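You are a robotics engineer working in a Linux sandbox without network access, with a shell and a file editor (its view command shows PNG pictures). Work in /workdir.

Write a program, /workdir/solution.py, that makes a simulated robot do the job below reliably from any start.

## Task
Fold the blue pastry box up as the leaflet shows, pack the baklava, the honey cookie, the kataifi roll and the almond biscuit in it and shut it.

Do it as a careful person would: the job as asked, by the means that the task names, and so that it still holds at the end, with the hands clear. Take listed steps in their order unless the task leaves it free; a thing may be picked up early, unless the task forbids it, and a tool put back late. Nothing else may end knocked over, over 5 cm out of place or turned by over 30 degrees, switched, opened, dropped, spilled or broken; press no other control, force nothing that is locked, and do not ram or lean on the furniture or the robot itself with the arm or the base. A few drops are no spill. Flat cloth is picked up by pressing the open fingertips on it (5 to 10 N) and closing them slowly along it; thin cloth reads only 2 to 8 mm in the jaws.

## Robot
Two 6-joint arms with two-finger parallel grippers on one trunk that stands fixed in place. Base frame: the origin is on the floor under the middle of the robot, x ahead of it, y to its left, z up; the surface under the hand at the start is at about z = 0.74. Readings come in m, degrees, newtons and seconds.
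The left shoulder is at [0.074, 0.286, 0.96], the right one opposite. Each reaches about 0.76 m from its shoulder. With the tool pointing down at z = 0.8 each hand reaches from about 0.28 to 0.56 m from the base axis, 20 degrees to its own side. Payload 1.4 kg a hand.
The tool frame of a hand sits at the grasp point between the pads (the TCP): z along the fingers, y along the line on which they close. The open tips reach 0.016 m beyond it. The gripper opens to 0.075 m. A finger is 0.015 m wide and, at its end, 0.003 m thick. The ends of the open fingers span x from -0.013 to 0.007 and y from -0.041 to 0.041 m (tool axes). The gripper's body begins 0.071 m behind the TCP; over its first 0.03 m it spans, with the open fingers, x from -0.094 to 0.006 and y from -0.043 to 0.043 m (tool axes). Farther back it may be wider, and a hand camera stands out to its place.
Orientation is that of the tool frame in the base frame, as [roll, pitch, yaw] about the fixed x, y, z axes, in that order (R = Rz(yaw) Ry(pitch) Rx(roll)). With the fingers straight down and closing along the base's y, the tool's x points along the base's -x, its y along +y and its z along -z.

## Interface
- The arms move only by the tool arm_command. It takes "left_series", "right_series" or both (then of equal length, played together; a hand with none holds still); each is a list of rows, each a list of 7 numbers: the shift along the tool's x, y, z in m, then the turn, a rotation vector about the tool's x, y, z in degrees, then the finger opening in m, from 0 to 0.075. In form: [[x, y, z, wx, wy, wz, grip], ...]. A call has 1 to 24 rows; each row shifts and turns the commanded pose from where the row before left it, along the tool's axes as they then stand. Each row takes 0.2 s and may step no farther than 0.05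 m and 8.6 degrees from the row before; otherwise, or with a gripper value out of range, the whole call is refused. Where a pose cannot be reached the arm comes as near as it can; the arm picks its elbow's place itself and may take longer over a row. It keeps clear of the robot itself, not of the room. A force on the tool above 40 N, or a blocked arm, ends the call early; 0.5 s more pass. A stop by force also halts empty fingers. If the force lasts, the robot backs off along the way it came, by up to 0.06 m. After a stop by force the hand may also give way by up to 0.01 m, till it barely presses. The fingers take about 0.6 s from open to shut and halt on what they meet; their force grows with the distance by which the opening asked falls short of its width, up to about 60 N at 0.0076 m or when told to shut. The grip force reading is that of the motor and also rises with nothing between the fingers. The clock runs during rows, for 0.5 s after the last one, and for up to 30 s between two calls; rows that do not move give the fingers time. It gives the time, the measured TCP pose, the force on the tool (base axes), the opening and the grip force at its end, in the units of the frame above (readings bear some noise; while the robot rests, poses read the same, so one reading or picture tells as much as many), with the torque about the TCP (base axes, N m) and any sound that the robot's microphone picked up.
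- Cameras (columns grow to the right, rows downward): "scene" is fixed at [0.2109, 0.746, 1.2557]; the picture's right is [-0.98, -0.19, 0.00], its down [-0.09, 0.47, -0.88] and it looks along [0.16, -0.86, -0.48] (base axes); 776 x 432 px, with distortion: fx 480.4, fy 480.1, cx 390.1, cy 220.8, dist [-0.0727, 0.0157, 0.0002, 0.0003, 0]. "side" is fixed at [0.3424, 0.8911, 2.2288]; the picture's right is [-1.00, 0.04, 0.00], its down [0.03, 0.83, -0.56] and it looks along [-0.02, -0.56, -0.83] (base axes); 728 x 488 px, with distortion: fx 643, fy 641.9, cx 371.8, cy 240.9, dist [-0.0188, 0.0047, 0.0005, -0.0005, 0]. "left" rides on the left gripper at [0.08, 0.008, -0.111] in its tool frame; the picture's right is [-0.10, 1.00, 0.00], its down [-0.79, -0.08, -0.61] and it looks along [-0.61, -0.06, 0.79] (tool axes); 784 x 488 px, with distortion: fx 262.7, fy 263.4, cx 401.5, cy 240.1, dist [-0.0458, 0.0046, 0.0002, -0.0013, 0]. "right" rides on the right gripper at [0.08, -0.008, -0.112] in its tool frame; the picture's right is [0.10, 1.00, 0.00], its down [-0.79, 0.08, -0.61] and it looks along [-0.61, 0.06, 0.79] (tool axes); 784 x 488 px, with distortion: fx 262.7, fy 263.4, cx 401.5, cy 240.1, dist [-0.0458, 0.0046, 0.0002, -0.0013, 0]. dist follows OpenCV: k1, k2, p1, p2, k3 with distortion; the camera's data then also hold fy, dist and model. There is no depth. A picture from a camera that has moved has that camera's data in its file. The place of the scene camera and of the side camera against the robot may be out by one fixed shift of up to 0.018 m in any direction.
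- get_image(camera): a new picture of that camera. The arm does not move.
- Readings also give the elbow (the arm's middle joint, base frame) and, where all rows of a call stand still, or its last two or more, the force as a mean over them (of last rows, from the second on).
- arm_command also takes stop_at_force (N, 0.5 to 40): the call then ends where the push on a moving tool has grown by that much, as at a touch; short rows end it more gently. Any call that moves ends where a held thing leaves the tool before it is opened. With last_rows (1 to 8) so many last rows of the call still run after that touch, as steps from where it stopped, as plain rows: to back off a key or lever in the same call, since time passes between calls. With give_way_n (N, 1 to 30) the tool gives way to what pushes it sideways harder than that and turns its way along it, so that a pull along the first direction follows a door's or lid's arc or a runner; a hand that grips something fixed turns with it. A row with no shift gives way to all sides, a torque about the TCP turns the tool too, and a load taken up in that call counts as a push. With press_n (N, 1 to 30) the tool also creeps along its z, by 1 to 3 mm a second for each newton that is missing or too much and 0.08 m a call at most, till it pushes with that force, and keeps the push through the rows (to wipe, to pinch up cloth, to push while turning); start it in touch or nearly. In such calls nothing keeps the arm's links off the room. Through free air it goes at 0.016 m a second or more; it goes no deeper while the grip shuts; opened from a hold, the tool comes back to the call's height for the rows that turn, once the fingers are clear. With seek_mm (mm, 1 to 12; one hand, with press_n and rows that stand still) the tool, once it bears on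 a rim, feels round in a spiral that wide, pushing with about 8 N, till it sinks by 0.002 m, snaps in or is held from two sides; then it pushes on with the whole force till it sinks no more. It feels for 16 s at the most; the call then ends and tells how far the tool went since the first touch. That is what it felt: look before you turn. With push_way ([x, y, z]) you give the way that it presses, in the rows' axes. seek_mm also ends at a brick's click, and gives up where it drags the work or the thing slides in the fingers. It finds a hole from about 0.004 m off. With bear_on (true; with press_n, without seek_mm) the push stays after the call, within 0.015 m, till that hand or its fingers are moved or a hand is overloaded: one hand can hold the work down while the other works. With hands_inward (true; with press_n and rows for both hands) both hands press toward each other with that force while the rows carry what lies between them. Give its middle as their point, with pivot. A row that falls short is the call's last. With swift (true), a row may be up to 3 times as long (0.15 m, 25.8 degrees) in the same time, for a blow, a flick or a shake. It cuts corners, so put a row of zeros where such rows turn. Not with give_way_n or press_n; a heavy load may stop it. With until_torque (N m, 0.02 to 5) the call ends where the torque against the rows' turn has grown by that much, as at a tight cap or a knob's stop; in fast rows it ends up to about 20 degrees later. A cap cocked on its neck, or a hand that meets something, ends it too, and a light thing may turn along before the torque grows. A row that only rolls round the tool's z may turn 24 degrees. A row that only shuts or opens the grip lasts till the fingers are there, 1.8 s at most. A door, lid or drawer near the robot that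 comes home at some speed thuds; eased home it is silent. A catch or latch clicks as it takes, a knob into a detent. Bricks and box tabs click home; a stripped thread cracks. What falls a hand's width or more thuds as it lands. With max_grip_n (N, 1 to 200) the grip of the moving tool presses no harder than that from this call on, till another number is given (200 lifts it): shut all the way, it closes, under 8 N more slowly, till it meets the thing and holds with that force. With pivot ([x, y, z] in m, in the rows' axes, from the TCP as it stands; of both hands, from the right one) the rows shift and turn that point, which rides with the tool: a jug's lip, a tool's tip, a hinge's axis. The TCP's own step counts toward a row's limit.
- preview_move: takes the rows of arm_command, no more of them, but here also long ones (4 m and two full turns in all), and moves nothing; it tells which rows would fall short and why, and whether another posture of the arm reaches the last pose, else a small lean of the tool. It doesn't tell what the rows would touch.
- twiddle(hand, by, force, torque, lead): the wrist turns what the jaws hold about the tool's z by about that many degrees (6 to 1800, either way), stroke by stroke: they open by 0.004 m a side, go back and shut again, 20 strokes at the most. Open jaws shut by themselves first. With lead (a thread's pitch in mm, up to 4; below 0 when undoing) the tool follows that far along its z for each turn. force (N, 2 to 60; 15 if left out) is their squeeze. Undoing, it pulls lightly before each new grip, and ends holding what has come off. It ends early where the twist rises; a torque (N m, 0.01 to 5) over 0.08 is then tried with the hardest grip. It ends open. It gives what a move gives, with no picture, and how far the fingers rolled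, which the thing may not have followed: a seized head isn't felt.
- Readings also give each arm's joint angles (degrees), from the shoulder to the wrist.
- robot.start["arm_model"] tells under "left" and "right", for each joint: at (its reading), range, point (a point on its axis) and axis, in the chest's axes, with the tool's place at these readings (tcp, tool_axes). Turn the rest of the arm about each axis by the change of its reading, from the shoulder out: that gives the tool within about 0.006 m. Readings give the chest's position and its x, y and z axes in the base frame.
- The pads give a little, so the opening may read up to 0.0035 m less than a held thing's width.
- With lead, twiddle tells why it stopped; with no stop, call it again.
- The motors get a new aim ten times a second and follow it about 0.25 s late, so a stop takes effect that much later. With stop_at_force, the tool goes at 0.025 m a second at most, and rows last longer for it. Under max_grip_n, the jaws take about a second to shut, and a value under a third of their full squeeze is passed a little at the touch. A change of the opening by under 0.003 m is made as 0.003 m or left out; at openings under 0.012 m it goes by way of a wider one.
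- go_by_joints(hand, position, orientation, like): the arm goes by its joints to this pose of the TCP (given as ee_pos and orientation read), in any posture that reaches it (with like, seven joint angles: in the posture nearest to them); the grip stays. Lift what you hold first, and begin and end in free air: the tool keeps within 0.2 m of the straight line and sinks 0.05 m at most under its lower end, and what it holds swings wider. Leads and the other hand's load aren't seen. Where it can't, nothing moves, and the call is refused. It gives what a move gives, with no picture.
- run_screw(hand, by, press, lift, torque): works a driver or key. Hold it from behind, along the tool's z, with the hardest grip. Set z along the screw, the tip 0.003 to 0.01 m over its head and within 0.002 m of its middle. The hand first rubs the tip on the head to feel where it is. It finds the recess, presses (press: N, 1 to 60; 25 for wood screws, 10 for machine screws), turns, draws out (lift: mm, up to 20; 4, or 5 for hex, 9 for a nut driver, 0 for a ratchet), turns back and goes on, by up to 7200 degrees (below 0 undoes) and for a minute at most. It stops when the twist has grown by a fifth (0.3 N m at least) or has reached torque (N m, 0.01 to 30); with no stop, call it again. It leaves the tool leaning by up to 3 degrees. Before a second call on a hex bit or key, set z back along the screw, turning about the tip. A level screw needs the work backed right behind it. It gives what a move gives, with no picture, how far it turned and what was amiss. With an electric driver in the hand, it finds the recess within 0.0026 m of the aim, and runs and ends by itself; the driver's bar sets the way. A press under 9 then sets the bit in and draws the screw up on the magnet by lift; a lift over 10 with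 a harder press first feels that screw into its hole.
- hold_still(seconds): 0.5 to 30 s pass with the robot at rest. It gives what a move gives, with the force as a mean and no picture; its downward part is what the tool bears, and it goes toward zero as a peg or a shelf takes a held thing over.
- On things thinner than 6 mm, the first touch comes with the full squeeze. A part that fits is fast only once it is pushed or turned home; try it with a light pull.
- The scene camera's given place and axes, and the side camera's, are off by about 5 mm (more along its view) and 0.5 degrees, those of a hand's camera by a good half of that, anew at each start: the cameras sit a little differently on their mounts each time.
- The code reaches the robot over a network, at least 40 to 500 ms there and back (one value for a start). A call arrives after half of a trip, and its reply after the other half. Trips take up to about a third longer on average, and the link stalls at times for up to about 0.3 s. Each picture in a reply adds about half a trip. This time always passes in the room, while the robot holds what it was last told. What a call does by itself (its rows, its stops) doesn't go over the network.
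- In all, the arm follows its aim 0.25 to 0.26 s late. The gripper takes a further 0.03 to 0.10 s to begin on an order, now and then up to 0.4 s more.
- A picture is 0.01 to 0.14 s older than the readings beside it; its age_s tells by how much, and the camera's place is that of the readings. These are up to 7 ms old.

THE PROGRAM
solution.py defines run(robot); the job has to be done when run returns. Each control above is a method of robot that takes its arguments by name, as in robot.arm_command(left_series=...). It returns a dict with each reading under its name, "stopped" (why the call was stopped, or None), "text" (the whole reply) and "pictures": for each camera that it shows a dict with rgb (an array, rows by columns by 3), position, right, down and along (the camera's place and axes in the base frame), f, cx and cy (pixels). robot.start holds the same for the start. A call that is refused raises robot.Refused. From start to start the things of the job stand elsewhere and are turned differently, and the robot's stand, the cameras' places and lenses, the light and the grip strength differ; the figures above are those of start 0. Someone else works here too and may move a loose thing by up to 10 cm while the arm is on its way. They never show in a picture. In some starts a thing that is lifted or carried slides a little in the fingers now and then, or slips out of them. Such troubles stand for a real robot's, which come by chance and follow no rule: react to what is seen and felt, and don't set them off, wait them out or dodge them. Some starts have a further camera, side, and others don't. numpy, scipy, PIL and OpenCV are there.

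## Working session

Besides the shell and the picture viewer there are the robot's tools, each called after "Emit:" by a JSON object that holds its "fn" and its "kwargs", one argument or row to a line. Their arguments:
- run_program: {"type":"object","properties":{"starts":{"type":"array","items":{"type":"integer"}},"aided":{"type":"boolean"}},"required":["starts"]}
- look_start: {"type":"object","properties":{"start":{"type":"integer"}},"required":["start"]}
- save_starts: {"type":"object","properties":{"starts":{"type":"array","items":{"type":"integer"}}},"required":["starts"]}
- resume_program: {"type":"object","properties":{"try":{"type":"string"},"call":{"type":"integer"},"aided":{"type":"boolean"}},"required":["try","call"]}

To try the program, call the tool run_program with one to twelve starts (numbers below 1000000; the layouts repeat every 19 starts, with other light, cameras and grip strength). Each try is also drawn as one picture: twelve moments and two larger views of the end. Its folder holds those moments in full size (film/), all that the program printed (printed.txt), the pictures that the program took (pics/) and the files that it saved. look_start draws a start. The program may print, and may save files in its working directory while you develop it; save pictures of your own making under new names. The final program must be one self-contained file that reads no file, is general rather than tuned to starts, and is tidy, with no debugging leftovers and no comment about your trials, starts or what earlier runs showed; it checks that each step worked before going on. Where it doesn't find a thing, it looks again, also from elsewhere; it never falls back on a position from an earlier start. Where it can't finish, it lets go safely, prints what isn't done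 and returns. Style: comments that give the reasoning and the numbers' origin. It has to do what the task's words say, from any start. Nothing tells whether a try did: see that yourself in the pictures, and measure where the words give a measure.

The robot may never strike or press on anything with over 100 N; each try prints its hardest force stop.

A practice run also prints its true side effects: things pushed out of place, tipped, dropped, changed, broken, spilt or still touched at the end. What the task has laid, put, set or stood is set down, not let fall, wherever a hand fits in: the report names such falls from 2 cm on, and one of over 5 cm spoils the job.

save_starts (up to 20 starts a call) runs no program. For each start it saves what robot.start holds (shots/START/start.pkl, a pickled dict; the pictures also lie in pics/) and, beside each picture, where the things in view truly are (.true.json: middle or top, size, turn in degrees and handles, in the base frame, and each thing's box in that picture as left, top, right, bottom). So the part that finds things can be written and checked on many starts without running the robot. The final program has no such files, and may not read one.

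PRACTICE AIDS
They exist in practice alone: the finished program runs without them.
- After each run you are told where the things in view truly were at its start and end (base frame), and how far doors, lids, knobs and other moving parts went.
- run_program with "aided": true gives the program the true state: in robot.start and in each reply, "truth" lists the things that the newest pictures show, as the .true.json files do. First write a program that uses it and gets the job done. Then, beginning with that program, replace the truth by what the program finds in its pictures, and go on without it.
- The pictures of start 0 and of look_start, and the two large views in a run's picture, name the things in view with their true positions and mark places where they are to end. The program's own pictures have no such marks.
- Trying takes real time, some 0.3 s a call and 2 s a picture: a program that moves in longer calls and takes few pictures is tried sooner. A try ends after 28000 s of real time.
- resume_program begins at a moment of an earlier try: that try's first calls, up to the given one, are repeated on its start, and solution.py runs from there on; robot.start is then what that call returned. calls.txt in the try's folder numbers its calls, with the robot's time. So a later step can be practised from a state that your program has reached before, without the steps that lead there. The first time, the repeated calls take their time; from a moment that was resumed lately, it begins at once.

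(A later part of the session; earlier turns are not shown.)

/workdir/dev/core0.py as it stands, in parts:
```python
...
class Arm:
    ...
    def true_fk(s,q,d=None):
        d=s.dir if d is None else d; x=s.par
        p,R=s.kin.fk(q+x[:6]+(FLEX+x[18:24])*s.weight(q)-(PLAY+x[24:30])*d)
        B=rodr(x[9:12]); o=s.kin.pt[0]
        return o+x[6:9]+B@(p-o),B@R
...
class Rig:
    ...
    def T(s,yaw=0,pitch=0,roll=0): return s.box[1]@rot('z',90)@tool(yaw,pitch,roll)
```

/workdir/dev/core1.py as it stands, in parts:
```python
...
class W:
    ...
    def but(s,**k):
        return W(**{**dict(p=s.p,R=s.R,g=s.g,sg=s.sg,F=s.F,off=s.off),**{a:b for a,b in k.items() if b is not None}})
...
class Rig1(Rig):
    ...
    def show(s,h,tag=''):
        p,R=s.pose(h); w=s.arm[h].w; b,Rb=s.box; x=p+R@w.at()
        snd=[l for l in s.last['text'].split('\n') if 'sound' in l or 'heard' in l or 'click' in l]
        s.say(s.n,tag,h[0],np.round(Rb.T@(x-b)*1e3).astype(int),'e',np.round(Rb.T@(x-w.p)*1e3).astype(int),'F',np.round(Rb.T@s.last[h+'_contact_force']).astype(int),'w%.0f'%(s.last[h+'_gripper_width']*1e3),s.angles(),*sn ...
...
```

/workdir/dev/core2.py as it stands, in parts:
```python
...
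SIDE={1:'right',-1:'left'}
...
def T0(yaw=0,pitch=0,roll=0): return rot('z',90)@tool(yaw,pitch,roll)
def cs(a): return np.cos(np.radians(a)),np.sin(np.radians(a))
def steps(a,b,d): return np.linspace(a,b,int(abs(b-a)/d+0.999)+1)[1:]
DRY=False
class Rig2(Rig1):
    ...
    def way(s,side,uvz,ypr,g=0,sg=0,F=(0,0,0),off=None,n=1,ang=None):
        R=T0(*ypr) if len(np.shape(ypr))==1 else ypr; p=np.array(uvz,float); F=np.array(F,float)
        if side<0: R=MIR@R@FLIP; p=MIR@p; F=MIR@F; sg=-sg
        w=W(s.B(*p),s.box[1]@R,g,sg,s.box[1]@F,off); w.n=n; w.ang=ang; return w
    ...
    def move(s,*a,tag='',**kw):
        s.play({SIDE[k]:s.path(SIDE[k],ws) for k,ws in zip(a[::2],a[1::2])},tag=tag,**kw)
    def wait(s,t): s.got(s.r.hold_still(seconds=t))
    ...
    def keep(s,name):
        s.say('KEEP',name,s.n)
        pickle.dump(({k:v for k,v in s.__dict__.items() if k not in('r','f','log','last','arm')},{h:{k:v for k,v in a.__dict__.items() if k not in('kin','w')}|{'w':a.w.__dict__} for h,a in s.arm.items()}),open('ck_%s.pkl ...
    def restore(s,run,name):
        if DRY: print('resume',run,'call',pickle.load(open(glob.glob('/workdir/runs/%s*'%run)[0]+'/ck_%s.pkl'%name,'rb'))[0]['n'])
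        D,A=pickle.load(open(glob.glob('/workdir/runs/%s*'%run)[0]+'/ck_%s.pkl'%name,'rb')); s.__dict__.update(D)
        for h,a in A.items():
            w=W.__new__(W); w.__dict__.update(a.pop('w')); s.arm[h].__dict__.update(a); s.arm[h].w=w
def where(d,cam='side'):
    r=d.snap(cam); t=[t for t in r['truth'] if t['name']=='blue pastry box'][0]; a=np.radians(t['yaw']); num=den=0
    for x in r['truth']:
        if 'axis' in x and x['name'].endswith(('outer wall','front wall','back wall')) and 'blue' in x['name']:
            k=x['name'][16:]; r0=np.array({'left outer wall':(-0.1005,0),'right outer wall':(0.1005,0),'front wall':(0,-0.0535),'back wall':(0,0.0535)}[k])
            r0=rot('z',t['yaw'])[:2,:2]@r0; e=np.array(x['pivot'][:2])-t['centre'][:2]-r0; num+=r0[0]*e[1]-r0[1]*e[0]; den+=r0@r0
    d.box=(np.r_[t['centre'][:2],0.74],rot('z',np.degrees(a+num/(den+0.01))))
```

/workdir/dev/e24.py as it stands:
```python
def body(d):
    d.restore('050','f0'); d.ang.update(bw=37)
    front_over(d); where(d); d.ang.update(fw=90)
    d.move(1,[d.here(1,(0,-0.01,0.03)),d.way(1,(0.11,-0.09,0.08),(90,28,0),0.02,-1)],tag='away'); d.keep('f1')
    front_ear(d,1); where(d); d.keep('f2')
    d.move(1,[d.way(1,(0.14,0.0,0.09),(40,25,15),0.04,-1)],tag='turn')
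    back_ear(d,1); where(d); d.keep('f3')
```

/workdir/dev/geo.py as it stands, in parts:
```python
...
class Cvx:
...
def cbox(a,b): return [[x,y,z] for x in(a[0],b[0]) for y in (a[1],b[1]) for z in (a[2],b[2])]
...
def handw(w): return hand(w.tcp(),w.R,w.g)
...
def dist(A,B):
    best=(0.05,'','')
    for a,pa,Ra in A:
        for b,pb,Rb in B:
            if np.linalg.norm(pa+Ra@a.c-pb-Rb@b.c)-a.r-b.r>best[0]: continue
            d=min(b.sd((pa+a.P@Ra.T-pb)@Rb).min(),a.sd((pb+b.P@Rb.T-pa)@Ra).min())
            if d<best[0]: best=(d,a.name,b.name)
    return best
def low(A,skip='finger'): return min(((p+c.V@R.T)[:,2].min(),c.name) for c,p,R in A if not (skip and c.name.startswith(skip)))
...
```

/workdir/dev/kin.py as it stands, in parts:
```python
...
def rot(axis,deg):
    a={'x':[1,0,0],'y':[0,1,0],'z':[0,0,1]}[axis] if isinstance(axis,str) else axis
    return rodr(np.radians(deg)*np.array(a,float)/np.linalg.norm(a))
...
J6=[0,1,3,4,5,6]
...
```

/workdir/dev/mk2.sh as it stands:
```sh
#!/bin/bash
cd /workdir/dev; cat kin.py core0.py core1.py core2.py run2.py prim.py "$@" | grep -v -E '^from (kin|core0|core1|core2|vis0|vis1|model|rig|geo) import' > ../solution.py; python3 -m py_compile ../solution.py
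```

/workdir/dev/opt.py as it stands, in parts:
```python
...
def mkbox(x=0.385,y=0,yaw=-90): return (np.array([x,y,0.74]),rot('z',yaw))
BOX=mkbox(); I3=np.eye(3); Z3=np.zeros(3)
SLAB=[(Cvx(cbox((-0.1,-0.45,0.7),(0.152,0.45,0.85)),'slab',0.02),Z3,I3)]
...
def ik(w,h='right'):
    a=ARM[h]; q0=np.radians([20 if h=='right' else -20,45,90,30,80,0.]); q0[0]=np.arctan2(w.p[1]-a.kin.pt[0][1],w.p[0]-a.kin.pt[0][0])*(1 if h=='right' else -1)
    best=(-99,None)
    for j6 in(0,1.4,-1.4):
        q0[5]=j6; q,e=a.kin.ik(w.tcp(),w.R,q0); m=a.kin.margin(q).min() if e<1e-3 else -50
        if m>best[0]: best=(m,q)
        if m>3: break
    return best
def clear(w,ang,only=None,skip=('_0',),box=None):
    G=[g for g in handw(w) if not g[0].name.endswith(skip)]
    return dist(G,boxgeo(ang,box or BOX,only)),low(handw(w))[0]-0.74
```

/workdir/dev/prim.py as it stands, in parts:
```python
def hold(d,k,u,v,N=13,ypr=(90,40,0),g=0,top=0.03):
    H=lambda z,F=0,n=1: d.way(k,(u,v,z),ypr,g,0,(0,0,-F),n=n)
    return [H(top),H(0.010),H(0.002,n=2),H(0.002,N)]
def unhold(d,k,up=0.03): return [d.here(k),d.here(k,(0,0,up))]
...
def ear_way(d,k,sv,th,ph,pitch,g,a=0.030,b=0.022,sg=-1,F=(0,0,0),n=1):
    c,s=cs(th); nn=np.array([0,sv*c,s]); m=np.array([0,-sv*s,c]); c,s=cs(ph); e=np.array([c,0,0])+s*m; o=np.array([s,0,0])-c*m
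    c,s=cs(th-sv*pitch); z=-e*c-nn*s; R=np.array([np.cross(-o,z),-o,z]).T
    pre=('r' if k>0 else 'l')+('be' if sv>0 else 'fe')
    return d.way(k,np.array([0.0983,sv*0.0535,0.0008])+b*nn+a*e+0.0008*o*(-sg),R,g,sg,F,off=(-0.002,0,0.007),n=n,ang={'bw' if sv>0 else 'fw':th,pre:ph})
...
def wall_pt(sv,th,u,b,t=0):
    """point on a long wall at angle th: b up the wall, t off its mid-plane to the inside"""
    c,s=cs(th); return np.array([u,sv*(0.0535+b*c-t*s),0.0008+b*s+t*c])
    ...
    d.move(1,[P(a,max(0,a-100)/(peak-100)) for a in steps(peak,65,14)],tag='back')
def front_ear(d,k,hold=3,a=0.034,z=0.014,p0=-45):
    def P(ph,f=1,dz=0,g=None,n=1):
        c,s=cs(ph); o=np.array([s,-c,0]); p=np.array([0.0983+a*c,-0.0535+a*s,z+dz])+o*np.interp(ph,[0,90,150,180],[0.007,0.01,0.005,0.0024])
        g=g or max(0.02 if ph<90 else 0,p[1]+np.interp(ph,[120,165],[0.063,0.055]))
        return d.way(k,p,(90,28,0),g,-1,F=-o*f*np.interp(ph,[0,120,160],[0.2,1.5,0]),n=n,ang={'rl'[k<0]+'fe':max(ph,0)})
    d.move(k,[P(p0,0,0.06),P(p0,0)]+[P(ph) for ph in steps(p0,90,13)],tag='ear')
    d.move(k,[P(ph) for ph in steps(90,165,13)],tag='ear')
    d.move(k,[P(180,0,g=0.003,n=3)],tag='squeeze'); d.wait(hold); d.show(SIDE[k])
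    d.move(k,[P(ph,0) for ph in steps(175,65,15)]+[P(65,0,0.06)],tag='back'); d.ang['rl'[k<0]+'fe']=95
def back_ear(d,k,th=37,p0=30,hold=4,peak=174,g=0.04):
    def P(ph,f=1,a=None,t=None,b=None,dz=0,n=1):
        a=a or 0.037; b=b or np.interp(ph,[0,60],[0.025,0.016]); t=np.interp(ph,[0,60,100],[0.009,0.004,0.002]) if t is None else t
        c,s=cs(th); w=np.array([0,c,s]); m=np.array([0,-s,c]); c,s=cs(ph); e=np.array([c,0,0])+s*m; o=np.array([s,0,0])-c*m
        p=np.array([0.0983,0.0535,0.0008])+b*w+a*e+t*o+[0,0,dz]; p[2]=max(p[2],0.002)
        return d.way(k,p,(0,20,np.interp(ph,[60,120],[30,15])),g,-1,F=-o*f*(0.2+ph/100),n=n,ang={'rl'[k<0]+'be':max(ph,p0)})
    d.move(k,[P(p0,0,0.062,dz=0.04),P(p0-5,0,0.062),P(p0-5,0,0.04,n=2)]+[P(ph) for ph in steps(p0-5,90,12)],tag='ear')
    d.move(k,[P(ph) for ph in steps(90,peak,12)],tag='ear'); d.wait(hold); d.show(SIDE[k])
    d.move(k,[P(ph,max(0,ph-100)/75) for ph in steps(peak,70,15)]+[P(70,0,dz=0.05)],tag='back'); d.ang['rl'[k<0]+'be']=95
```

```bash
cd /workdir/dev; python3 - <<'E'
s=open('prim.py').read()
a=s.index('def front_ear(d'); b=s.index('def back_ear(d')
s=s[:a]+'''def front_ear(d,k,hold=3,a=0.036,z=0.010,p0=-45):
    def P(ph,f=1,dz=0,g=None,n=1):
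        c,s=cs(ph); o=np.array([s,-c,0]); p=np.array([0.0983+a*c,-0.0535+a*s,z+dz+np.interp(ph,[90,150],[0,0.004])])+o*np.interp(ph,[0,90,150,180],[0.004,0.008,0.005,0.0024])
        g=g or (p[1]+np.interp(ph,[120,165],[0.063,0.055]))*np.interp(ph,[65,100],[0,1])
        return d.way(k,p,(90,np.interp(ph,[0,60],[28,35]),np.interp(ph,[40,90],[-28,0])),g,-1,F=-o*f*np.interp(ph,[0,120,160],[0.2,1.5,0]),n=n,ang={'rl'[k<0]+'fe':max(ph,0)})
    d.move(k,[P(p0,0,0.06),P(p0,0)]+[P(ph) for ph in steps(p0,45,13)],tag='ear')
    d.move(k,[P(ph) for ph in steps(45,90,13)],tag='ear')
    d.move(k,[P(ph) for ph in steps(90,165,13)],tag='ear')
    d.move(k,[P(180,0,g=0.003,n=3)],tag='squeeze'); d.wait(hold); d.show(SIDE[k])
    d.move(k,[P(ph,0) for ph in steps(175,85,15)]+[d.way(k,(0.12,-0.02,0.03),(90,33,0),0.04,-1),d.way(k,(0.12,-0.02,0.075),(90,30,0),0.04,-1)],tag='back'); d.ang['rl'[k<0]+'fe']=95
'''+s[b:].replace('[0.025,0.016]','[0.025,0.012]')
s+='''def swap(d,k):
    """hand k takes over holding the floor, the other lets go"""
    d.move(-k,unhold(d,-k,0.07)+[d.way(-k,(0.11,-0.05,0.10),(90,30,-10))],k,[d.way(k,(0.10,0.01,0.09),(90,33,0))],tag='swap')
    where(d); d.move(k,hold(d,k,0.05,0.012,13,(90,35,0),top=0.07),tag='hold')
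def straddle(d,k,g=0.045,v=0.011,N=12,top=None):
    S=lambda z,F=0,n=1: d.way(k,(0.0983,v,z),(0,40,0),g,0,(0,0,-F),n=n)
    return [S(0.075),S(0.01),S(0.002,n=2),S(0.002,N)] if top is None else [S(0.002,N,n=top)]
def raise_back(d,k,t0,t1,p0,G=0.0006,a=0.022,b=0.028):
    def E(th,g=G,n=1,up=0): return ear_way(d,k,1,th,90,p0+th-t0,g,a=a,b=b,sg=0,n=n)
    w=E(t0,0.04); d.move(k,[w.but(p=w.p+[0,0,0.05]),E(t0,0.04,3),E(t0,0.012,3),E(t0,n=2)],tag='pinch')
    d.move(k,[E(th) for th in steps(t0,t1,7)],tag='raise')
    return E
'''
open('prim.py','w').write(s)
open('e24.py','w').write('''def body(d):
    d.restore('051','f1'); d.ang.update(bw=37)
    front_ear(d,1); where(d); d.keep('f2')
    d.move(1,[d.way(1,(0.14,0.0,0.09),(40,25,15),0.04,-1)],tag='turn')
    back_ear(d,1); where(d); d.keep('f3')
    swap(d,1); front_ear(d,-1); where(d)
    d.move(-1,[d.way(-1,(0.14,0.0,0.09),(40,25,15),0.04,-1)],tag='turn')
    back_ear(d,-1,32,0); where(d); d.keep('f4')
''')
E
./mk2.sh e24.py; python3 dry2.py
```

```text
resume 051 call 36
ear (13): dishr 2 cam dish 12; r:rfe -1 f-1_1 12;
ear (4): dishr 5 cam dish 0; r:rfe -3 f1_1 3; r:fw -3 f1_1 3;
ear (6): r:rfe -1 f-1_1 0; hands 27 f-1_3 body 5; r:fw 1 f1_1 5;
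squeeze (3): hands 26 f-1_3 body 2; r:fw -0 f1_1 2; r:rfe -1 f-1_1 0;
back (9): hands 28 f-1_3 body 0; r:fw 2 f1_1 0; r:rfe -1 f-1_1 4;
ear (14): r:rbe 1 f-1_1 8;
ear (7): hands 16 f1_3 body 4;
back (9): hands 17 f1_3 body 0;
ear (12): dishl 2 cam dish 11; l:lfe -1 f1_1 11;
ear (4): dishl 5 cam dish 0; l:lfe -4 f-1_1 3; l:fw -3 f-1_1 3;
ear (6): l:lfe -1 f1_1 0; hands 20 f1_3 f1_3 5; l:fw 1 f-1_2 5; cmd 15 f-1_3 f1_3 5;
squeeze (3): hands 18 f1_3 f1_3 2; l:fw -0 f-1_2 2; l:lfe -1 f1_1 0; cmd 14 f-1_3 f1_3 2;
back (9): hands 21 f1_3 f1_3 0; l:fw 2 f-1_1 0; l:lfe -1 f1_1 4;
ear (16): l:lbe -1 f1_1 8;
ear (7): hands 13 body f-1_3 4; cmd 25 f-1_3 f-1_3 6;
back (9): hands 15 body f-1_3 0;
dry run over, 61 s
```

```bash
cd /workdir/dev; sed -i 's/np.interp(ph,\[65,100\],\[0,1\])/np.interp(ph,[52,78],[0,1])/; s/np.interp(ph,\[0,60\],\[28,35\]),np.interp(ph,\[40,90\],\[-28,0\])/np.interp(ph,[0,60],[28,33]),np.interp(ph,[35,70],[-28,0])/; s/hold(d,k,0.05,0.012,13,(90,35,0),top=0.07)/hold(d,k,0.06,0.012,13,(90,35,0),top=0.07)/' prim.py; ./mk2.sh e24.py; python3 dry2.py | head -4
```

```text
resume 051 call 36
ear (14): r:rfe -2 f-1_1 13;
ear (6): r:rfe -3 f-1_1 2;
ear (6): r:rfe -1 f-1_1 0; hands 24 f-1_3 body 5; r:fw 1 f1_1 5;
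```

Emit:
{"fn": "resume_program", "kwargs": {
  "try": "051_start18",
  "call": 36,
  "aided": true
}}

```text
start 18: the program ran to its end; ended at 75 s after 3 calls; force stops 1, the hardest at 40 N; side effects: sweet box is still touched; sweet box right front ear is still touched; picture: runs/052_start18/film.png
truly, at the start (base frame, m): blue pastry box middle [0.408, -0.043, 0.741], turned -97.0 degrees; baklava middle [0.404, 0.317, 0.759], turned -5.0 degrees; blue pastry box inside top [0.412, -0.043, 0.742], turned -97.0 degrees; honey cookie middle [0.416, 0.392, 0.759], turned -12.0 degrees; kataifi roll middle [0.54, -0.393, 0.759], turned -2.0 degrees; almond biscuit middle [0.536, -0.318, 0.759], turned 5.0 degrees; blue pastry box right front ear middle [0.316, -0.153, 0.741], turned to -0.0 degrees (shut 90.0, open 0.0); blue pastry box right outer wall middle [0.392, -0.168, 0.741], turned to 0.0 degrees (shut 90.0, open 0.0); blue pastry box front wall middle [0.331, -0.033, 0.741], turned to 0.0 degrees (shut 90.0, open 0.0); blue pastry box right wall top middle [0.388, -0.195, 0.741], turned to 0.0 degrees (shut 90.0, open 0.0); blue pastry box left front ear middle [0.348, 0.088, 0.741], turned to -0.0 degrees (shut 90.0, open 0.0); blue pastry box right inner wall middle [0.385, -0.221, 0.741], turned to 0.0 degrees (shut 90.0, open 0.0); blue pastry box right back ear middle [0.469, -0.173, 0.741], turned to 0.0 degrees (shut 90.0, open 0.0); blue pastry box left outer wall middle [0.424, 0.082, 0.741], turned to 0.0 degrees (shut 90.0, open 0.0); blue pastry box left wall top middle [0.428, 0.109, 0.741], turned to 0.0 degrees (shut 90.0, open 0.0); blue pastry box back wall middle [0.486, -0.053, 0.741], turned to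 -0.0 degrees (shut 90.0, open 0.0)
truly, at the end (base frame, m): blue pastry box middle [0.416, -0.047, 0.741], turned -90.0 degrees; baklava middle [0.404, 0.317, 0.759], turned -5.0 degrees; honey cookie middle [0.416, 0.392, 0.759], turned -12.0 degrees; kataifi roll middle [0.54, -0.393, 0.759], turned -2.0 degrees; almond biscuit middle [0.536, -0.318, 0.759], turned 5.0 degrees; blue pastry box right front ear middle [0.382, -0.14, 0.766], turned to 101.9 degrees (shut 90.0, open 0.0); blue pastry box right outer wall middle [0.415, -0.173, 0.741], turned to 0.1 degrees (shut 90.0, open 0.0); blue pastry box left outer wall middle [0.417, 0.079, 0.741], turned to 0.5 degrees (shut 90.0, open 0.0); blue pastry box right wall top middle [0.414, -0.2, 0.741], turned to 1.1 degrees (shut 90.0, open 0.0); blue pastry box back wall middle [0.489, -0.048, 0.756], turned to 36.3 degrees (shut 90.0, open 0.0); blue pastry box left back ear middle [0.489, 0.074, 0.755], turned to 0.0 degrees (shut 90.0, open 0.0); blue pastry box right inner wall middle [0.414, -0.227, 0.742], turned to 0.0 degrees (shut 90.0, open 0.0); blue pastry box front wall middle [0.36, -0.046, 0.766], turned to 85.2 degrees (shut 90.0, open 0.0); blue pastry box left wall top middle [0.417, 0.106, 0.741], turned to -0.0 degrees (shut 90.0, open 0.0); blue pastry box left front ear middle [0.356, 0.075, 0.764], turned to -12.1 degrees (shut 90.0, open 0.0); blue pastry box right back ear middle [0.479, -0.165, 0.765], turned to 33.5 degrees (shut 90.0, open 0.0)
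truly, parts that move: blue pastry box right front ear turns from 90 (shut) to 0 (open) degrees: -0 at the start, -27.7 to 101.9 on the way, 101.9 at the end; blue pastry box right outer wall turns from 90 (shut) to 0 (open) degrees: 0 at the start, -0.1 to 0.3 on the way, 0.1 at the end; blue pastry box front wall turns from 90 (shut) to 0 (open) degrees: 0 at the start, 0 to 149.4 on the way, 85.2 at the end; blue pastry box right wall top turns from 90 (shut) to 0 (open) degrees: 0 at the start, -0.1 to 1.1 on the way, 1.1 at the end; blue pastry box left front ear turns from 90 (shut) to 0 (open) degrees: -0 at the start, -27.7 to 0.3 on the way, -12.1 at the end; blue pastry box right inner wall turns from 90 (shut) to 0 (open) degrees: 0 at the start, 0 to 0 on the way, 0 at the end; blue pastry box right back ear turns from 90 (shut) to 0 (open) degrees: 0 at the start, 0 to 33.7 on the way, 33.5 at the end; blue pastry box left outer wall turns from 90 (shut) to 0 (open) degrees: 0 at the start, 0 to 0.6 on the way, 0.5 at the end
ear
```

```bash
cd /workdir; cat $(ls -d runs/* | tail -1)/log.txt
```

```text
37 ear r [127 -33  10] e [-1 -1  0] F [ 1 -1  0] w0  rfe=47 bw=36 fw=90 lfe=-12
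38 ear r [128 -30   9] e [ 21 -13  -1] F [11 -5 10] w45  box(0.415 -0.049 0.741 y-90 t0) rfe=55 bw=36 fw=92 lfe=-12
STOP stopped in row 4 (right hand): the force on the tool passed its limit at 40 N (the readings are from after the stop); the commanded pose is now the measured one []
```

```bash
cd /workdir/dev; ls ../runs/052_start18/film; tail -5 ../runs/052_start18/calls.txt; python3 - <<'E'
from core2 import *
L=pickle.load(open('../runs/052_start18/log.pkl','rb')); st=pickle.load(open('../shots/18/start.pkl','rb')); a=Arm(st,'right'); a.par=pickle.load(open('par18.pkl','rb'))['right']
box=(np.array([0.411,-0.048,0.74]),rot('z',-92))
for x in L:
    r=x[2]; q=np.radians(np.array(r['right_joint angles'])[J6]); p,R=a.true_fk(q); R=box[1].T@R; p=box[1].T@(p-box[0]); g=r['right_gripper_width']
    print(np.degrees(q),np.degrees(x[3]['right'][1]),'\n',[np.round((p+R@[0,s*g/2,0.016])*1e3) for s in(-1,1)],np.round((p+R@[0.107,0,-0.103])*1e3),R[:,1],r['right_ft_torque'],r['right_contact_force'])
E
python3 -c "
from PIL import Image; import glob
f=sorted(glob.glob('/workdir/runs/052_start18/film/*')); print(Image.open(f[-1]).size)"
```

```text
00_52s.png
01_52s.png
02_57s.png
03_57s.png
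04_57s.png
05_64s.png
06_64s.png
07_72s.png
08_72s.png
09_72s.png
10_75s.png
11_75s.png
35 66.3 s get_image
36 68.4 s arm_command
37 71.8 s arm_command
38 73.6 s arm_command
39 74.9 s arm_command
[ 16.7  19.2 147.1 -17.   67.8 -56.9] [ 16.5612  19.156  146.62   -16.449   67.8449 -57.2697] 
 [array([123., -33.,  12.]), array([123., -33.,  12.])] [273. -74.  50.] [-0.1811 -0.94   -0.2892] [0.03, 0.0, -0.03] [-0.8, -1.0, 0.2]
[ 13.7  26.  126.7  20.5  59.3 -66.1] [ 15.373   27.2076 126.1018  16.2932  57.3388 -66.9253] 
 [array([123., -29.,  12.]), array([121., -74.,  15.])] [274. -56.  63.] [-0.0477 -0.9972  0.057 ] [0.4, -0.49, -0.21] [-5.8, -10.8, 9.5]
[ 17.   27.1 125.2  18.4  60.8 -63.2] [ 22.7773  27.171  125.1037  12.8976  59.0358 -58.612 ] 
 [array([105., -25.,  11.]), array([104., -65.,  12.])] [256. -49.  63.] [-0.0384 -0.9987  0.0332] [0.03, 0.01, -0.01] [1.4, -0.4, -1.0]
(640, 400)
```

View /workdir/runs/052_start18/film.png

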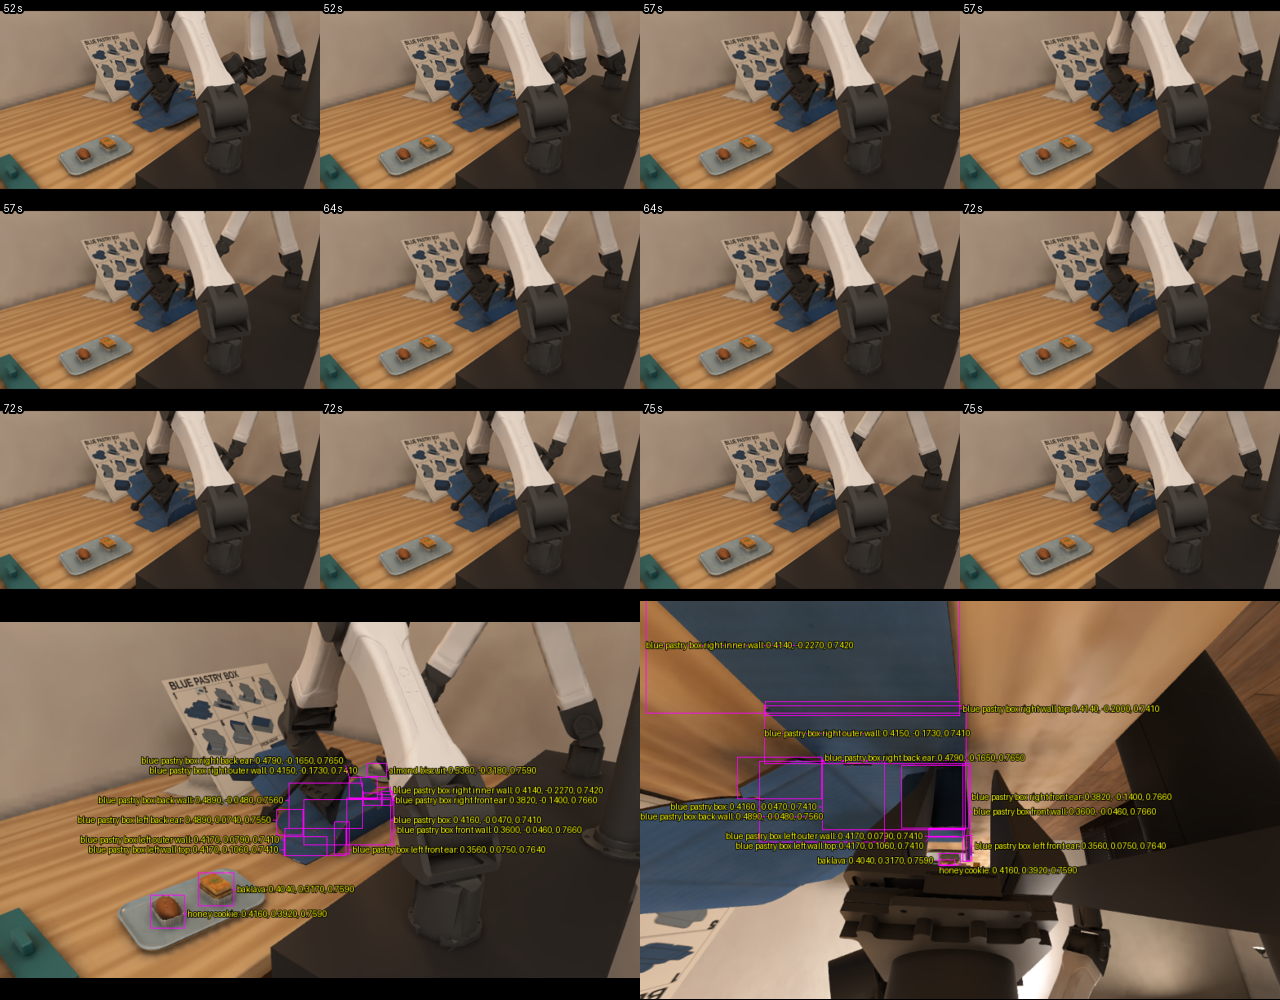

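```bash
cd /workdir/dev; cat > o2.py <<'E'
from opt import *
CONE=np.array([[x,y,-1] for x in(-1.11,0.03) for y in(-0.27,0.27)]); CONE/=np.linalg.norm(CONE,axis=1)[:,None]
DISH=[(Cvx(cbox((0.2,-0.2,0),(0.45,0.2,0.034)),'dish',0.03),BOX[0],BOX[1])]
H=handw(way((0.06,0.015,0.002),(90,35,0),side=-1))
for ph in(-40,0,30,60,90,120,150,175):
    c,s=cs(ph); o=np.array([s,-c,0]); p=np.array([0.0983+0.036*c,-0.0535+0.036*s,0.010])+o*0.005; out=[]
    if ph<0: o=np.array([0,-1,0])
    for ypr in itertools.product(range(-30,91,15),range(-20,50,10),range(-40,50,10)):
        m=np.degrees(np.arcsin((CONE@T0(*ypr).T@o).min()))
        if m<2: continue
        w=way(p,ypr); G=handw(w)
        if low(G,None)[0]<0.745 or low(G)[0]<0.752: continue
        if dist(G,DISH)[0]<0.006 or dist([g for g in G if g[0].name not in('cam','stalk')],SLAB)[0]<0.022 or dist([g for g in G if g[0].name=='cam'],SLAB)[0]<0.004: continue
        if dist(G,H)[0]<0.015 or clear(w,{'bw':40,'fw':90,'rbe':34},('fw','l','rlw','rbe'))[0][0]<0.003: continue
        mg=min(ik(way(p,ypr,box=mkbox(x,y)))[0] for x,y in((0.38,-0.07),(0.41,0.07)))
        if mg>3: out.append((ypr,round(m)))
    print(ph,*['%d,%d,%d:%d'%(*a,b) for a,b in out])
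E
time python3 o2.py
```

```text
-40 75,-10,-40:4 75,0,-40:5 75,10,-40:7 75,20,-40:9 75,20,-30:3 90,-20,-30:10 90,-20,-20:3 90,-10,-30:10 90,-10,-20:3 90,0,-30:10 90,0,-20:3 90,10,-30:10 90,10,-20:3 90,20,-30:10 90,20,-20:3 90,30,-20:3
0 75,-10,-40:4 75,0,-40:5 75,10,-40:7 75,20,-40:9 75,20,-30:3 90,-20,-30:10 90,-20,-20:3 90,-10,-40:17 90,-10,-30:10 90,-10,-20:3 90,0,-40:17 90,0,-30:10 90,0,-20:3 90,10,-40:17 90,10,-30:10 90,10,-20:3 90,20,-40:17 90,20,-30:10 90,20,-20:3 90,30,-20:3
30 -30,40,30:5
60 -30,-10,20:3 -30,0,20:3 -30,0,30:10 -30,0,40:17 -30,10,20:3 -30,10,30:10 -30,10,40:17 -30,20,20:3 -30,20,30:10 -30,20,40:17 -30,30,20:3 -30,30,30:10 -30,30,40:17 -30,40,20:3 -30,40,30:10 -15,0,40:5 -15,20,30:3 -15,30,30:5 -15,40,30:8
90 -30,-10,20:8 -30,0,20:3 -30,0,30:12 -30,0,40:20 -30,10,30:7 -30,10,40:16 -30,20,30:3 -30,20,40:11 -30,30,40:7 -15,-10,20:7 -15,0,20:4 -15,0,30:14 -15,10,30:11 -15,10,40:21 -15,20,30:9 -15,20,40:19 -15,30,30:7 -15,30,40:16 -15,40,30:5 0,-10,20:3 0,-10,30:10 0,0,20:3 0,0,30:10 0,0,40:17 0,10,20:3 0,10,30:10 0,10,40:17 0,20,20:3 0,20,30:10 0,20,40:17 0,30,20:3 0,30,30:10 0,40,20:3 15,10,40:7 15,20,30:3 15,20,40:9
120 -30,-10,10:5 -30,-10,20:10 -30,0,30:6 -30,0,40:11 -30,10,40:3 -15,-10,10:2 -15,-10,20:9 -15,-10,30:16 -15,0,20:2 -15,0,30:9 -15,0,40:16 -15,10,30:2 -15,10,40:10 -15,20,40:3 0,-10,20:8 0,0,20:3 0,0,30:12 0,0,40:20 0,10,30:7 0,10,40:16 0,20,30:3 0,20,40:11 0,30,40:7 15,-10,20:7 15,0,20:4 15,0,30:14 15,0,40:24 15,10,30:11 15,10,40:21 15,20,30:9 15,20,40:19 30,-10,20:3 30,0,20:3 30,0,30:10 30,10,20:3 30,10,30:10 30,10,40:17 30,20,20:3 30,20,30:10 30,20,40:17 30,30,20:3 45,10,40:7 45,20,30:3 45,20,40:9
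150 -30,-10,-10:7 -30,-10,0:8 -30,-10,10:7 -30,-10,20:7 -15,-10,0:4 -15,-10,10:7 -15,-10,20:9 -15,-10,30:12 -15,-10,40:13 -15,0,30:2 -15,0,40:5 0,-10,10:5 0,-10,20:10 0,0,30:6 0,0,40:11 0,10,40:3 15,-10,10:2 15,-10,20:9 15,0,20:2 15,0,30:9 15,10,30:2 15,10,40:10 15,20,40:3 30,-10,20:8 30,0,20:3 30,0,30:12 30,0,40:20 30,10,30:7 30,10,40:16 30,20,30:3 30,20,40:11 45,0,30:14 45,10,30:11 45,10,40:21 45,20,30:9 45,20,40:19 60,20,30:10 60,20,40:17 60,30,20:3
175 0,-20,10:18 15,-20,10:15 15,-20,20:19 15,0,40:7 30,-10,30:15 30,-10,40:20 30,0,30:7 30,0,40:13 30,10,40:5 45,0,40:18 45,10,40:12 45,20,40:6
real	0m2.511s
user	0m2.643s
sys	0m0.064s
```

```bash
cd /workdir/dev; python3 - <<'E'
s=open('prim.py').read()
a=s.index('def front_ear(d'); b=s.index('def back_ear(d')
s=s[:a]+'''def front_ear(d,k,hold=4,a=0.037,z=0.010,p0=-30,peak=176):
    def P(ph,f=1,dz=0,n=1):
        c,s=cs(ph); o=np.array([s,-c,0]); p=np.array([0.0983+a*c,-0.0535+a*s,z+dz])+o*np.interp(ph,[0,90,180],[0.005,0.004,0.005])
        ypr=[np.interp(ph,[0,30,60,90,120,150,175],x) for x in((15,0,-10,0,15,25,30),(33,34,28,15,2,-5,-10),(25,28,30,30,30,30,30))]
        return d.way(k,p,ypr,F=-o*f*(0.2+max(ph,0)/100),n=n,ang={'rl'[k<0]+'fe':max(ph,0)})
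    d.move(k,[P(p0,0,0.06),P(p0,0)]+[P(ph) for ph in steps(p0,45,13)],tag='ear')
    d.move(k,[P(ph) for ph in steps(45,110,13)],tag='ear')
    d.move(k,[P(ph) for ph in steps(110,peak,13)],tag='ear'); d.wait(hold); d.show(SIDE[k])
    d.move(k,[P(ph,max(0,ph-100)/75) for ph in steps(peak,75,15)]+[P(75,0,0.065)],tag='back'); d.ang['rl'[k<0]+'fe']=95
'''+s[b:]
open('prim.py','w').write(s)
open('e24.py','w').write('''def body(d):
    d.restore('051','f1'); d.ang.update(bw=37)
    front_ear(d,1); where(d); d.keep('f2')
    back_ear(d,1); where(d); d.keep('f3')
    swap(d,1); front_ear(d,-1); where(d)
    back_ear(d,-1,32,0); where(d); d.keep('f4')
''')
E
./mk2.sh e24.py; python3 dry2.py
```

```text
resume 051 call 36
ear (17): r:rfe -2 f-1_1 14;
ear (6): hands 24 f1_4 body 5; r:rfe 1 f1_1 5;
back (11): hands 28 f1_4 body 0;
ear (7): hands 16 f1_3 body 4;
back (9): hands 17 f1_3 body 0;
hold (9): r:rbe 1 f-1_2 4;
ear (16): r:rbe 1 f-1_2 0; l:lfe -3 f1_1 12;
ear (6): r:rbe 1 f-1_2 0;
ear (6): r:rbe 1 f-1_2 0; l:lfe 1 f-1_1 5; hands 28 body f-1_4 5;
back (11): r:rbe 1 f-1_2 0;
ear (14): r:rbe 1 f-1_2 0; l:lbe -1 f1_1 6;
ear (7): r:rbe 1 f-1_2 0; hands 21 body f-1_3 4; cmd 30 f-1_3 f-1_3 6;
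back (9): hands 22 body f-1_3 0; r:rbe 1 f-1_2 0;
dry run over, 58 s
```

```bash
cd /workdir/dev; sed -i 's/hold(d,k,0.06,0.012,13,(90,35,0),top=0.07)/hold(d,k,0.055,0.004,13,(90,35,0),top=0.07)/' prim.py; ./mk2.sh e24.py
```

```text
(no output)
```

Emit:
{"fn": "resume_program", "kwargs": {
  "try": "051_start18",
  "call": 36,
  "aided": true
}}

```text
start 18: the program ran to its end; ended at 104 s after 15 calls; force stops 1, the hardest at 40 N; side effects: sweet box is still touched; picture: runs/053_start18/film.png
truly, at the start (base frame, m): blue pastry box middle [0.408, -0.043, 0.741], turned -97.0 degrees; baklava middle [0.404, 0.317, 0.759], turned -5.0 degrees; blue pastry box inside top [0.412, -0.043, 0.742], turned -97.0 degrees; honey cookie middle [0.416, 0.392, 0.759], turned -12.0 degrees; kataifi roll middle [0.54, -0.393, 0.759], turned -2.0 degrees; almond biscuit middle [0.536, -0.318, 0.759], turned 5.0 degrees; blue pastry box right front ear middle [0.316, -0.153, 0.741], turned to -0.0 degrees (shut 90.0, open 0.0); blue pastry box right outer wall middle [0.392, -0.168, 0.741], turned to 0.0 degrees (shut 90.0, open 0.0); blue pastry box front wall middle [0.331, -0.033, 0.741], turned to 0.0 degrees (shut 90.0, open 0.0); blue pastry box right wall top middle [0.388, -0.195, 0.741], turned to 0.0 degrees (shut 90.0, open 0.0); blue pastry box left front ear middle [0.348, 0.088, 0.741], turned to -0.0 degrees (shut 90.0, open 0.0); blue pastry box right inner wall middle [0.385, -0.221, 0.741], turned to 0.0 degrees (shut 90.0, open 0.0); blue pastry box right back ear middle [0.469, -0.173, 0.741], turned to 0.0 degrees (shut 90.0, open 0.0); blue pastry box left outer wall middle [0.424, 0.082, 0.741], turned to 0.0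 degrees (shut 90.0, open 0.0); blue pastry box left wall top middle [0.428, 0.109, 0.741], turned to 0.0 degrees (shut 90.0, open 0.0); blue pastry box back wall middle [0.486, -0.053, 0.741], turned to -0.0 degrees (shut 90.0, open 0.0)
truly, at the end (base frame, m): blue pastry box middle [0.412, -0.049, 0.741], turned -92.0 degrees; baklava middle [0.404, 0.317, 0.759], turned -5.0 degrees; blue pastry box inside top [0.416, -0.049, 0.742], turned -92.0 degrees; honey cookie middle [0.416, 0.392, 0.759], turned -12.0 degrees; kataifi roll middle [0.54, -0.393, 0.759], turned -2.0 degrees; almond biscuit middle [0.536, -0.318, 0.759], turned 5.0 degrees; blue pastry box left front ear middle [0.35, 0.074, 0.762], turned to -10.1 degrees (shut 90.0, open 0.0); blue pastry box right front ear middle [0.369, -0.142, 0.771], turned to 100.8 degrees (shut 90.0, open 0.0); blue pastry box right outer wall middle [0.408, -0.175, 0.741], turned to 0.9 degrees (shut 90.0, open 0.0); blue pastry box right back ear middle [0.471, -0.145, 0.773], turned to 100.4 degrees (shut 90.0, open 0.0); blue pastry box front wall middle [0.35, -0.047, 0.764], turned to 70.1 degrees (shut 90.0, open 0.0); blue pastry box right wall top middle [0.407, -0.202, 0.742], turned to -0.1 degrees (shut 90.0, open 0.0); blue pastry box back wall middle [0.487, -0.051, 0.754], turned to 31.1 degrees (shut 90.0, open 0.0); blue pastry box left outer wall middle [0.416, 0.077, 0.741], turned to 0.5 degrees (shut 90.0, open 0.0); blue pastry box left wall top middle [0.416, 0.104, 0.741], turned to -0.0 degrees (shut 90.0, open 0.0); blue pastry box left inner wall middle [0.417, 0.131, 0.742], turned to -0.0 degrees (shut 90.0, open 0.0)
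truly, parts that move: blue pastry box right front ear turns from 90 (shut) to 0 (open) degrees: -0 at the start, -12.1 to 172 on the way, 100.8 at the end; blue pastry box right outer wall turns from 90 (shut) to 0 (open) degrees: 0 at the start, 0 to 0.9 on the way, 0.9 at the end; blue pastry box front wall turns from 90 (shut) to 0 (open) degrees: 0 at the start, 0 to 91.8 on the way, 70.1 at the end; blue pastry box right wall top turns from 90 (shut) to 0 (open) degrees: 0 at the start, -0.1 to 0 on the way, -0.1 at the end; blue pastry box left front ear turns from 90 (shut) to 0 (open) degrees: -0 at the start, -12.1 to -0 on the way, -10.1 at the end; blue pastry box right inner wall turns from 90 (shut) to 0 (open) degrees: 0 at the start, 0 to 0 on the way, -0 at the end; blue pastry box right back ear turns from 90 (shut) to 0 (open) degrees: 0 at the start, 0 to 172 on the way, 100.4 at the end; blue pastry box left outer wall turns from 90 (shut) to 0 (open) degrees: 0 at the start, 0 to 0.6 on the way, 0.5 at the end
ear
```

```bash
cd /workdir; cat $(ls -d runs/* | tail -1)/log.txt
```

```text
37 ear r [127 -30  11] e [-1  0  1] F [ 2 -1  0] w0  rfe=48 bw=36 fw=92 lfe=-12
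38 ear r [ 88 -20  11] e [-2 -2  1] F [ 2 -3  2] w0  rfe=114 bw=36 rbe=34 fw=90
39 ear r [ 61 -45  13] e [-1  1  3] F [ 1 -1  1] w0  rfe=172 fw=70 bw=36 lfe=-12 rbe=34
40  r [ 61 -45  13] e [-1  1  3] F [ 1 -1  2] w0  rfe=172 fw=70 bw=36 lfe=-12 rbe=34
41 back r [109 -21  73] e [-2 -2 -2] F [ 0 -1  0] w0  box(0.411 -0.049 0.741 y-92 t0) rfe=101 bw=36 fw=71 lfe=-12 rbe=34
42 snap side   rfe=101 bw=36 fw=71 lfe=-12 rbe=34
KEEP f2 42
43 ear r [98 40 38] e [-3  0  0] F [ 1 -4 -1] w40  rbe=90 bw=37 rfe=101 fw=71
44 ear r [61 63 11] e [ 0  3 -1] F [ 1 -3  2] w40  rbe=172 bw=26 fw=71 lfe=-12 rfe=101
45  r [61 64 11] e [-1  4 -2] F [ 1 -3  1] w40  rbe=172 bw=23 fw=71 lfe=-12 rfe=101
46 back r [112  42  83] e [-2 -1 -2] F [ 0 -1 -1] w40  rbe=100 bw=31 fw=71 lfe=-12 rfe=101
47 snap side   rbe=100 bw=31 fw=71 lfe=-12 rfe=101
KEEP f3 47
48 swap l [-105  -51  100] e [ 5 -1  0] F [1 3 0] w0  rfe=101 rbe=100 lfe=-12 fw=71
48 swap r [102  10  88] e [ 2  0 -2] F [ 0  1 -2] w0  rfe=101 rbe=100 lfe=-12 fw=71
49 snap side   rfe=101 rbe=100 lfe=-12 fw=71
50 hold r [57  3 -1] e [ 2 -1 -3] F [ 2 -1 17] w0  rfe=101 rbe=100 fw=71 bw=31 lfe=-12
STOP stopped in row 11 (left hand): the force on the tool passed its limit at 40 N (the readings are from after the stop); the commanded pose is now the measured one []
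```

```bash
cd /workdir/dev; python3 - <<'E'
s=open('prim.py').read()
s=s.replace("z=0.010,p0=-30,peak=176","z=0.010,p0=-55,peak=173")
s=s.replace("ypr=[np.interp(ph,[0,30,60,90,120,150,175],x) for x in((15,0,-10,0,15,25,30),(33,34,28,15,2,-5,-10),(25,28,30,30,30,30,30))]","ypr=[np.interp(ph,[-55,0,30,60,90,120,150,175],x) for x in((45,15,0,-10,0,15,25,30),(28,31,33,28,15,2,-5,-10),(5,25,28,30,30,30,30,30))]")
s=s.replace("p=np.array([0.0983+a*c,-0.0535+a*s,z+dz])","p=np.array([0.0983+a*c+np.interp(ph,[-55,0],[0.018,0]),-0.0535+a*s,z+dz])")
s+='''def nudge(d,k,to=96,u=0.06):
    P=lambda a,dz=0,F=0,n=1: d.way(k,wall_pt(-1,a,u,0.04,-0.004)+[0,0,dz],(90,30,-20),F=(0,F,0),n=n)
    d.move(k,[P(55,0.05),P(55),P(to,0,0.5,5),P(to,0,0.5)],tag='nudge'); d.move(k,[P(70,n=2),P(70,0.05)],tag='off')
'''
open('prim.py','w').write(s)
open('e24.py','w').write('''def body(d):
    d.restore('053','f3'); d.ang.update(bw=31,fw=71)
    if DRY: d.box=(np.array([0.385,-0.043,0.74]),d.box[1])
    swap(d,1); front_ear(d,-1); where(d)
    back_ear(d,-1,32,0); where(d); d.keep('f4'); nudge(d,-1); where(d); d.keep('f5')
''')
E
./mk2.sh e24.py; python3 dry2.py
```

```text
resume 053 call 47
ear (15): l:lfe -3 f-1_1 10;
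ear (6): l:lfe 1 f-1_1 0;
ear (5): hands 26 body f-1_4 4; cmd 19 body f-1_3 4;
ear (14): l:lbe 1 f1_1 8;
ear (7): hands 19 body f-1_3 4; cmd 34 f-1_3 f-1_3 6;
back (9): hands 19 body f-1_3 0;
nudge (19): hands 15 body f1_3 16; l:fw 1 f1_1 14; cmd 19 f-1_3 f1_3 18;
off (4): hands 18 body f1_3 0;
dry run over, 38 s
```

Emit:
{"fn": "resume_program", "kwargs": {
  "try": "053_start18",
  "call": 47,
  "aided": true
}}

```text
start 18: the program ran to its end; ended at 117 s after 10 calls; force stops 1, the hardest at 40 N; side effects: sweet box is still touched; picture: runs/054_start18/film.png
truly, at the start (base frame, m): blue pastry box middle [0.408, -0.043, 0.741], turned -97.0 degrees; baklava middle [0.404, 0.317, 0.759], turned -5.0 degrees; blue pastry box inside top [0.412, -0.043, 0.742], turned -97.0 degrees; honey cookie middle [0.416, 0.392, 0.759], turned -12.0 degrees; kataifi roll middle [0.54, -0.393, 0.759], turned -2.0 degrees; almond biscuit middle [0.536, -0.318, 0.759], turned 5.0 degrees; blue pastry box right front ear middle [0.316, -0.153, 0.741], turned to -0.0 degrees (shut 90.0, open 0.0); blue pastry box right outer wall middle [0.392, -0.168, 0.741], turned to 0.0 degrees (shut 90.0, open 0.0); blue pastry box front wall middle [0.331, -0.033, 0.741], turned to 0.0 degrees (shut 90.0, open 0.0); blue pastry box right wall top middle [0.388, -0.195, 0.741], turned to 0.0 degrees (shut 90.0, open 0.0); blue pastry box left front ear middle [0.348, 0.088, 0.741], turned to -0.0 degrees (shut 90.0, open 0.0); blue pastry box right inner wall middle [0.385, -0.221, 0.741], turned to 0.0 degrees (shut 90.0, open 0.0); blue pastry box right back ear middle [0.469, -0.173, 0.741], turned to 0.0 degrees (shut 90.0, open 0.0); blue pastry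 box left outer wall middle [0.424, 0.082, 0.741], turned to 0.0 degrees (shut 90.0, open 0.0); blue pastry box left wall top middle [0.428, 0.109, 0.741], turned to 0.0 degrees (shut 90.0, open 0.0); blue pastry box back wall middle [0.486, -0.053, 0.741], turned to -0.0 degrees (shut 90.0, open 0.0)
truly, at the end (base frame, m): blue pastry box middle [0.412, -0.048, 0.741], turned -92.0 degrees; baklava middle [0.404, 0.317, 0.759], turned -5.0 degrees; blue pastry box inside top [0.416, -0.048, 0.742], turned -92.0 degrees; honey cookie middle [0.416, 0.392, 0.759], turned -12.0 degrees; kataifi roll middle [0.54, -0.393, 0.759], turned -2.0 degrees; almond biscuit middle [0.536, -0.318, 0.759], turned 5.0 degrees; blue pastry box left back ear middle [0.489, 0.071, 0.753], turned to 0.0 degrees (shut 90.0, open 0.0); blue pastry box right front ear middle [0.369, -0.141, 0.771], turned to 100.7 degrees (shut 90.0, open 0.0); blue pastry box right outer wall middle [0.408, -0.174, 0.741], turned to 0.2 degrees (shut 90.0, open 0.0); blue pastry box right back ear middle [0.47, -0.144, 0.773], turned to 100.4 degrees (shut 90.0, open 0.0); blue pastry box left wall top middle [0.416, 0.105, 0.741], turned to -0.0 degrees (shut 90.0, open 0.0); blue pastry box left outer wall middle [0.416, 0.078, 0.741], turned to 0.4 degrees (shut 90.0, open 0.0); blue pastry box left inner wall middle [0.417, 0.132, 0.741], turned to -0.0 degrees (shut 90.0, open 0.0); blue pastry box left lid wing middle [0.559, 0.058, 0.794], turned to 0.0 degrees (shut 90.0, open 0.0); blue pastry box front wall middle [0.35, -0.046, 0.764], turned to 70.3 degrees (shut 90.0, open 0.0); blue pastry box back wall middle [0.487, -0.05, 0.754], turned to 30.9 degrees (shut 90.0, open 0.0)
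truly, parts that move: blue pastry box right front ear turns from 90 (shut) to 0 (open) degrees: -0 at the start, -12.1 to 172 on the way, 100.7 at the end; blue pastry box right outer wall turns from 90 (shut) to 0 (open) degrees: 0 at the start, 0 to 0.2 on the way, 0.2 at the end; blue pastry box front wall turns from 90 (shut) to 0 (open) degrees: 0 at the start, 0 to 92 on the way, 70.3 at the end; blue pastry box right wall top turns from 90 (shut) to 0 (open) degrees: 0 at the start, -0.1 to 0 on the way, -0.1 at the end; blue pastry box left front ear turns from 90 (shut) to 0 (open) degrees: -0 at the start, -12.1 to 172 on the way, 100.7 at the end; blue pastry box right inner wall turns from 90 (shut) to 0 (open) degrees: 0 at the start, 0 to 0 on the way, -0 at the end; blue pastry box right back ear turns from 90 (shut) to 0 (open) degrees: 0 at the start, 0 to 172 on the way, 100.4 at the end; blue pastry box left outer wall turns from 90 (shut) to 0 (open) degrees: 0 at the start, 0 to 0.6 on the way, 0.4 at the end
ear
```

```bash
cd /workdir; cat $(ls -d runs/* | tail -1)/log.txt
```

```text
48 swap l [-106  -52   99] e [ 4 -2 -1] F [1 4 0] w0  rfe=101 rbe=100 lfe=-12 fw=71
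48 swap r [102   7  87] e [ 2 -3 -3] F [ 0 -1 -2] w0  rfe=101 rbe=100 lfe=-12 fw=71
49 snap side   rfe=101 rbe=100 lfe=-12 fw=71
50 hold r [57  2 -1] e [ 2 -2 -3] F [ 2  1 16] w0  rfe=101 rbe=100 fw=71 bw=31 lfe=-12
51 ear l [-126  -35    8] e [ 1 -4 -2] F [-1 -1  0] w0  lfe=44 rfe=101 rbe=100 fw=92 bw=31
52 ear l [-87 -20  11] e [ 2 -3  1] F [-2 -3  1] w0  lfe=109 rfe=101 rbe=100 fw=89 bw=31
53 ear l [-63 -49  15] e [-1 -4  5] F [-2 -5  2] w0  lfe=172 rfe=101 rbe=100 fw=65 bw=31
54  l [-62 -49  16] e [ 0 -5  6] F [-1 -1  2] w0  lfe=172 rfe=101 rbe=100 fw=62 bw=31
55 back l [-111  -22   73] e [ 1 -3 -2] F [ 0  0 -3] w0  rfe=101 lfe=101 rbe=100 fw=70 bw=31
56 snap side   rfe=101 lfe=101 rbe=100 fw=70 bw=31
STOP stopped in row 6 (left hand): the force on the tool passed its limit at 40 N (the readings are from after the stop); the commanded pose is now the measured one []
```

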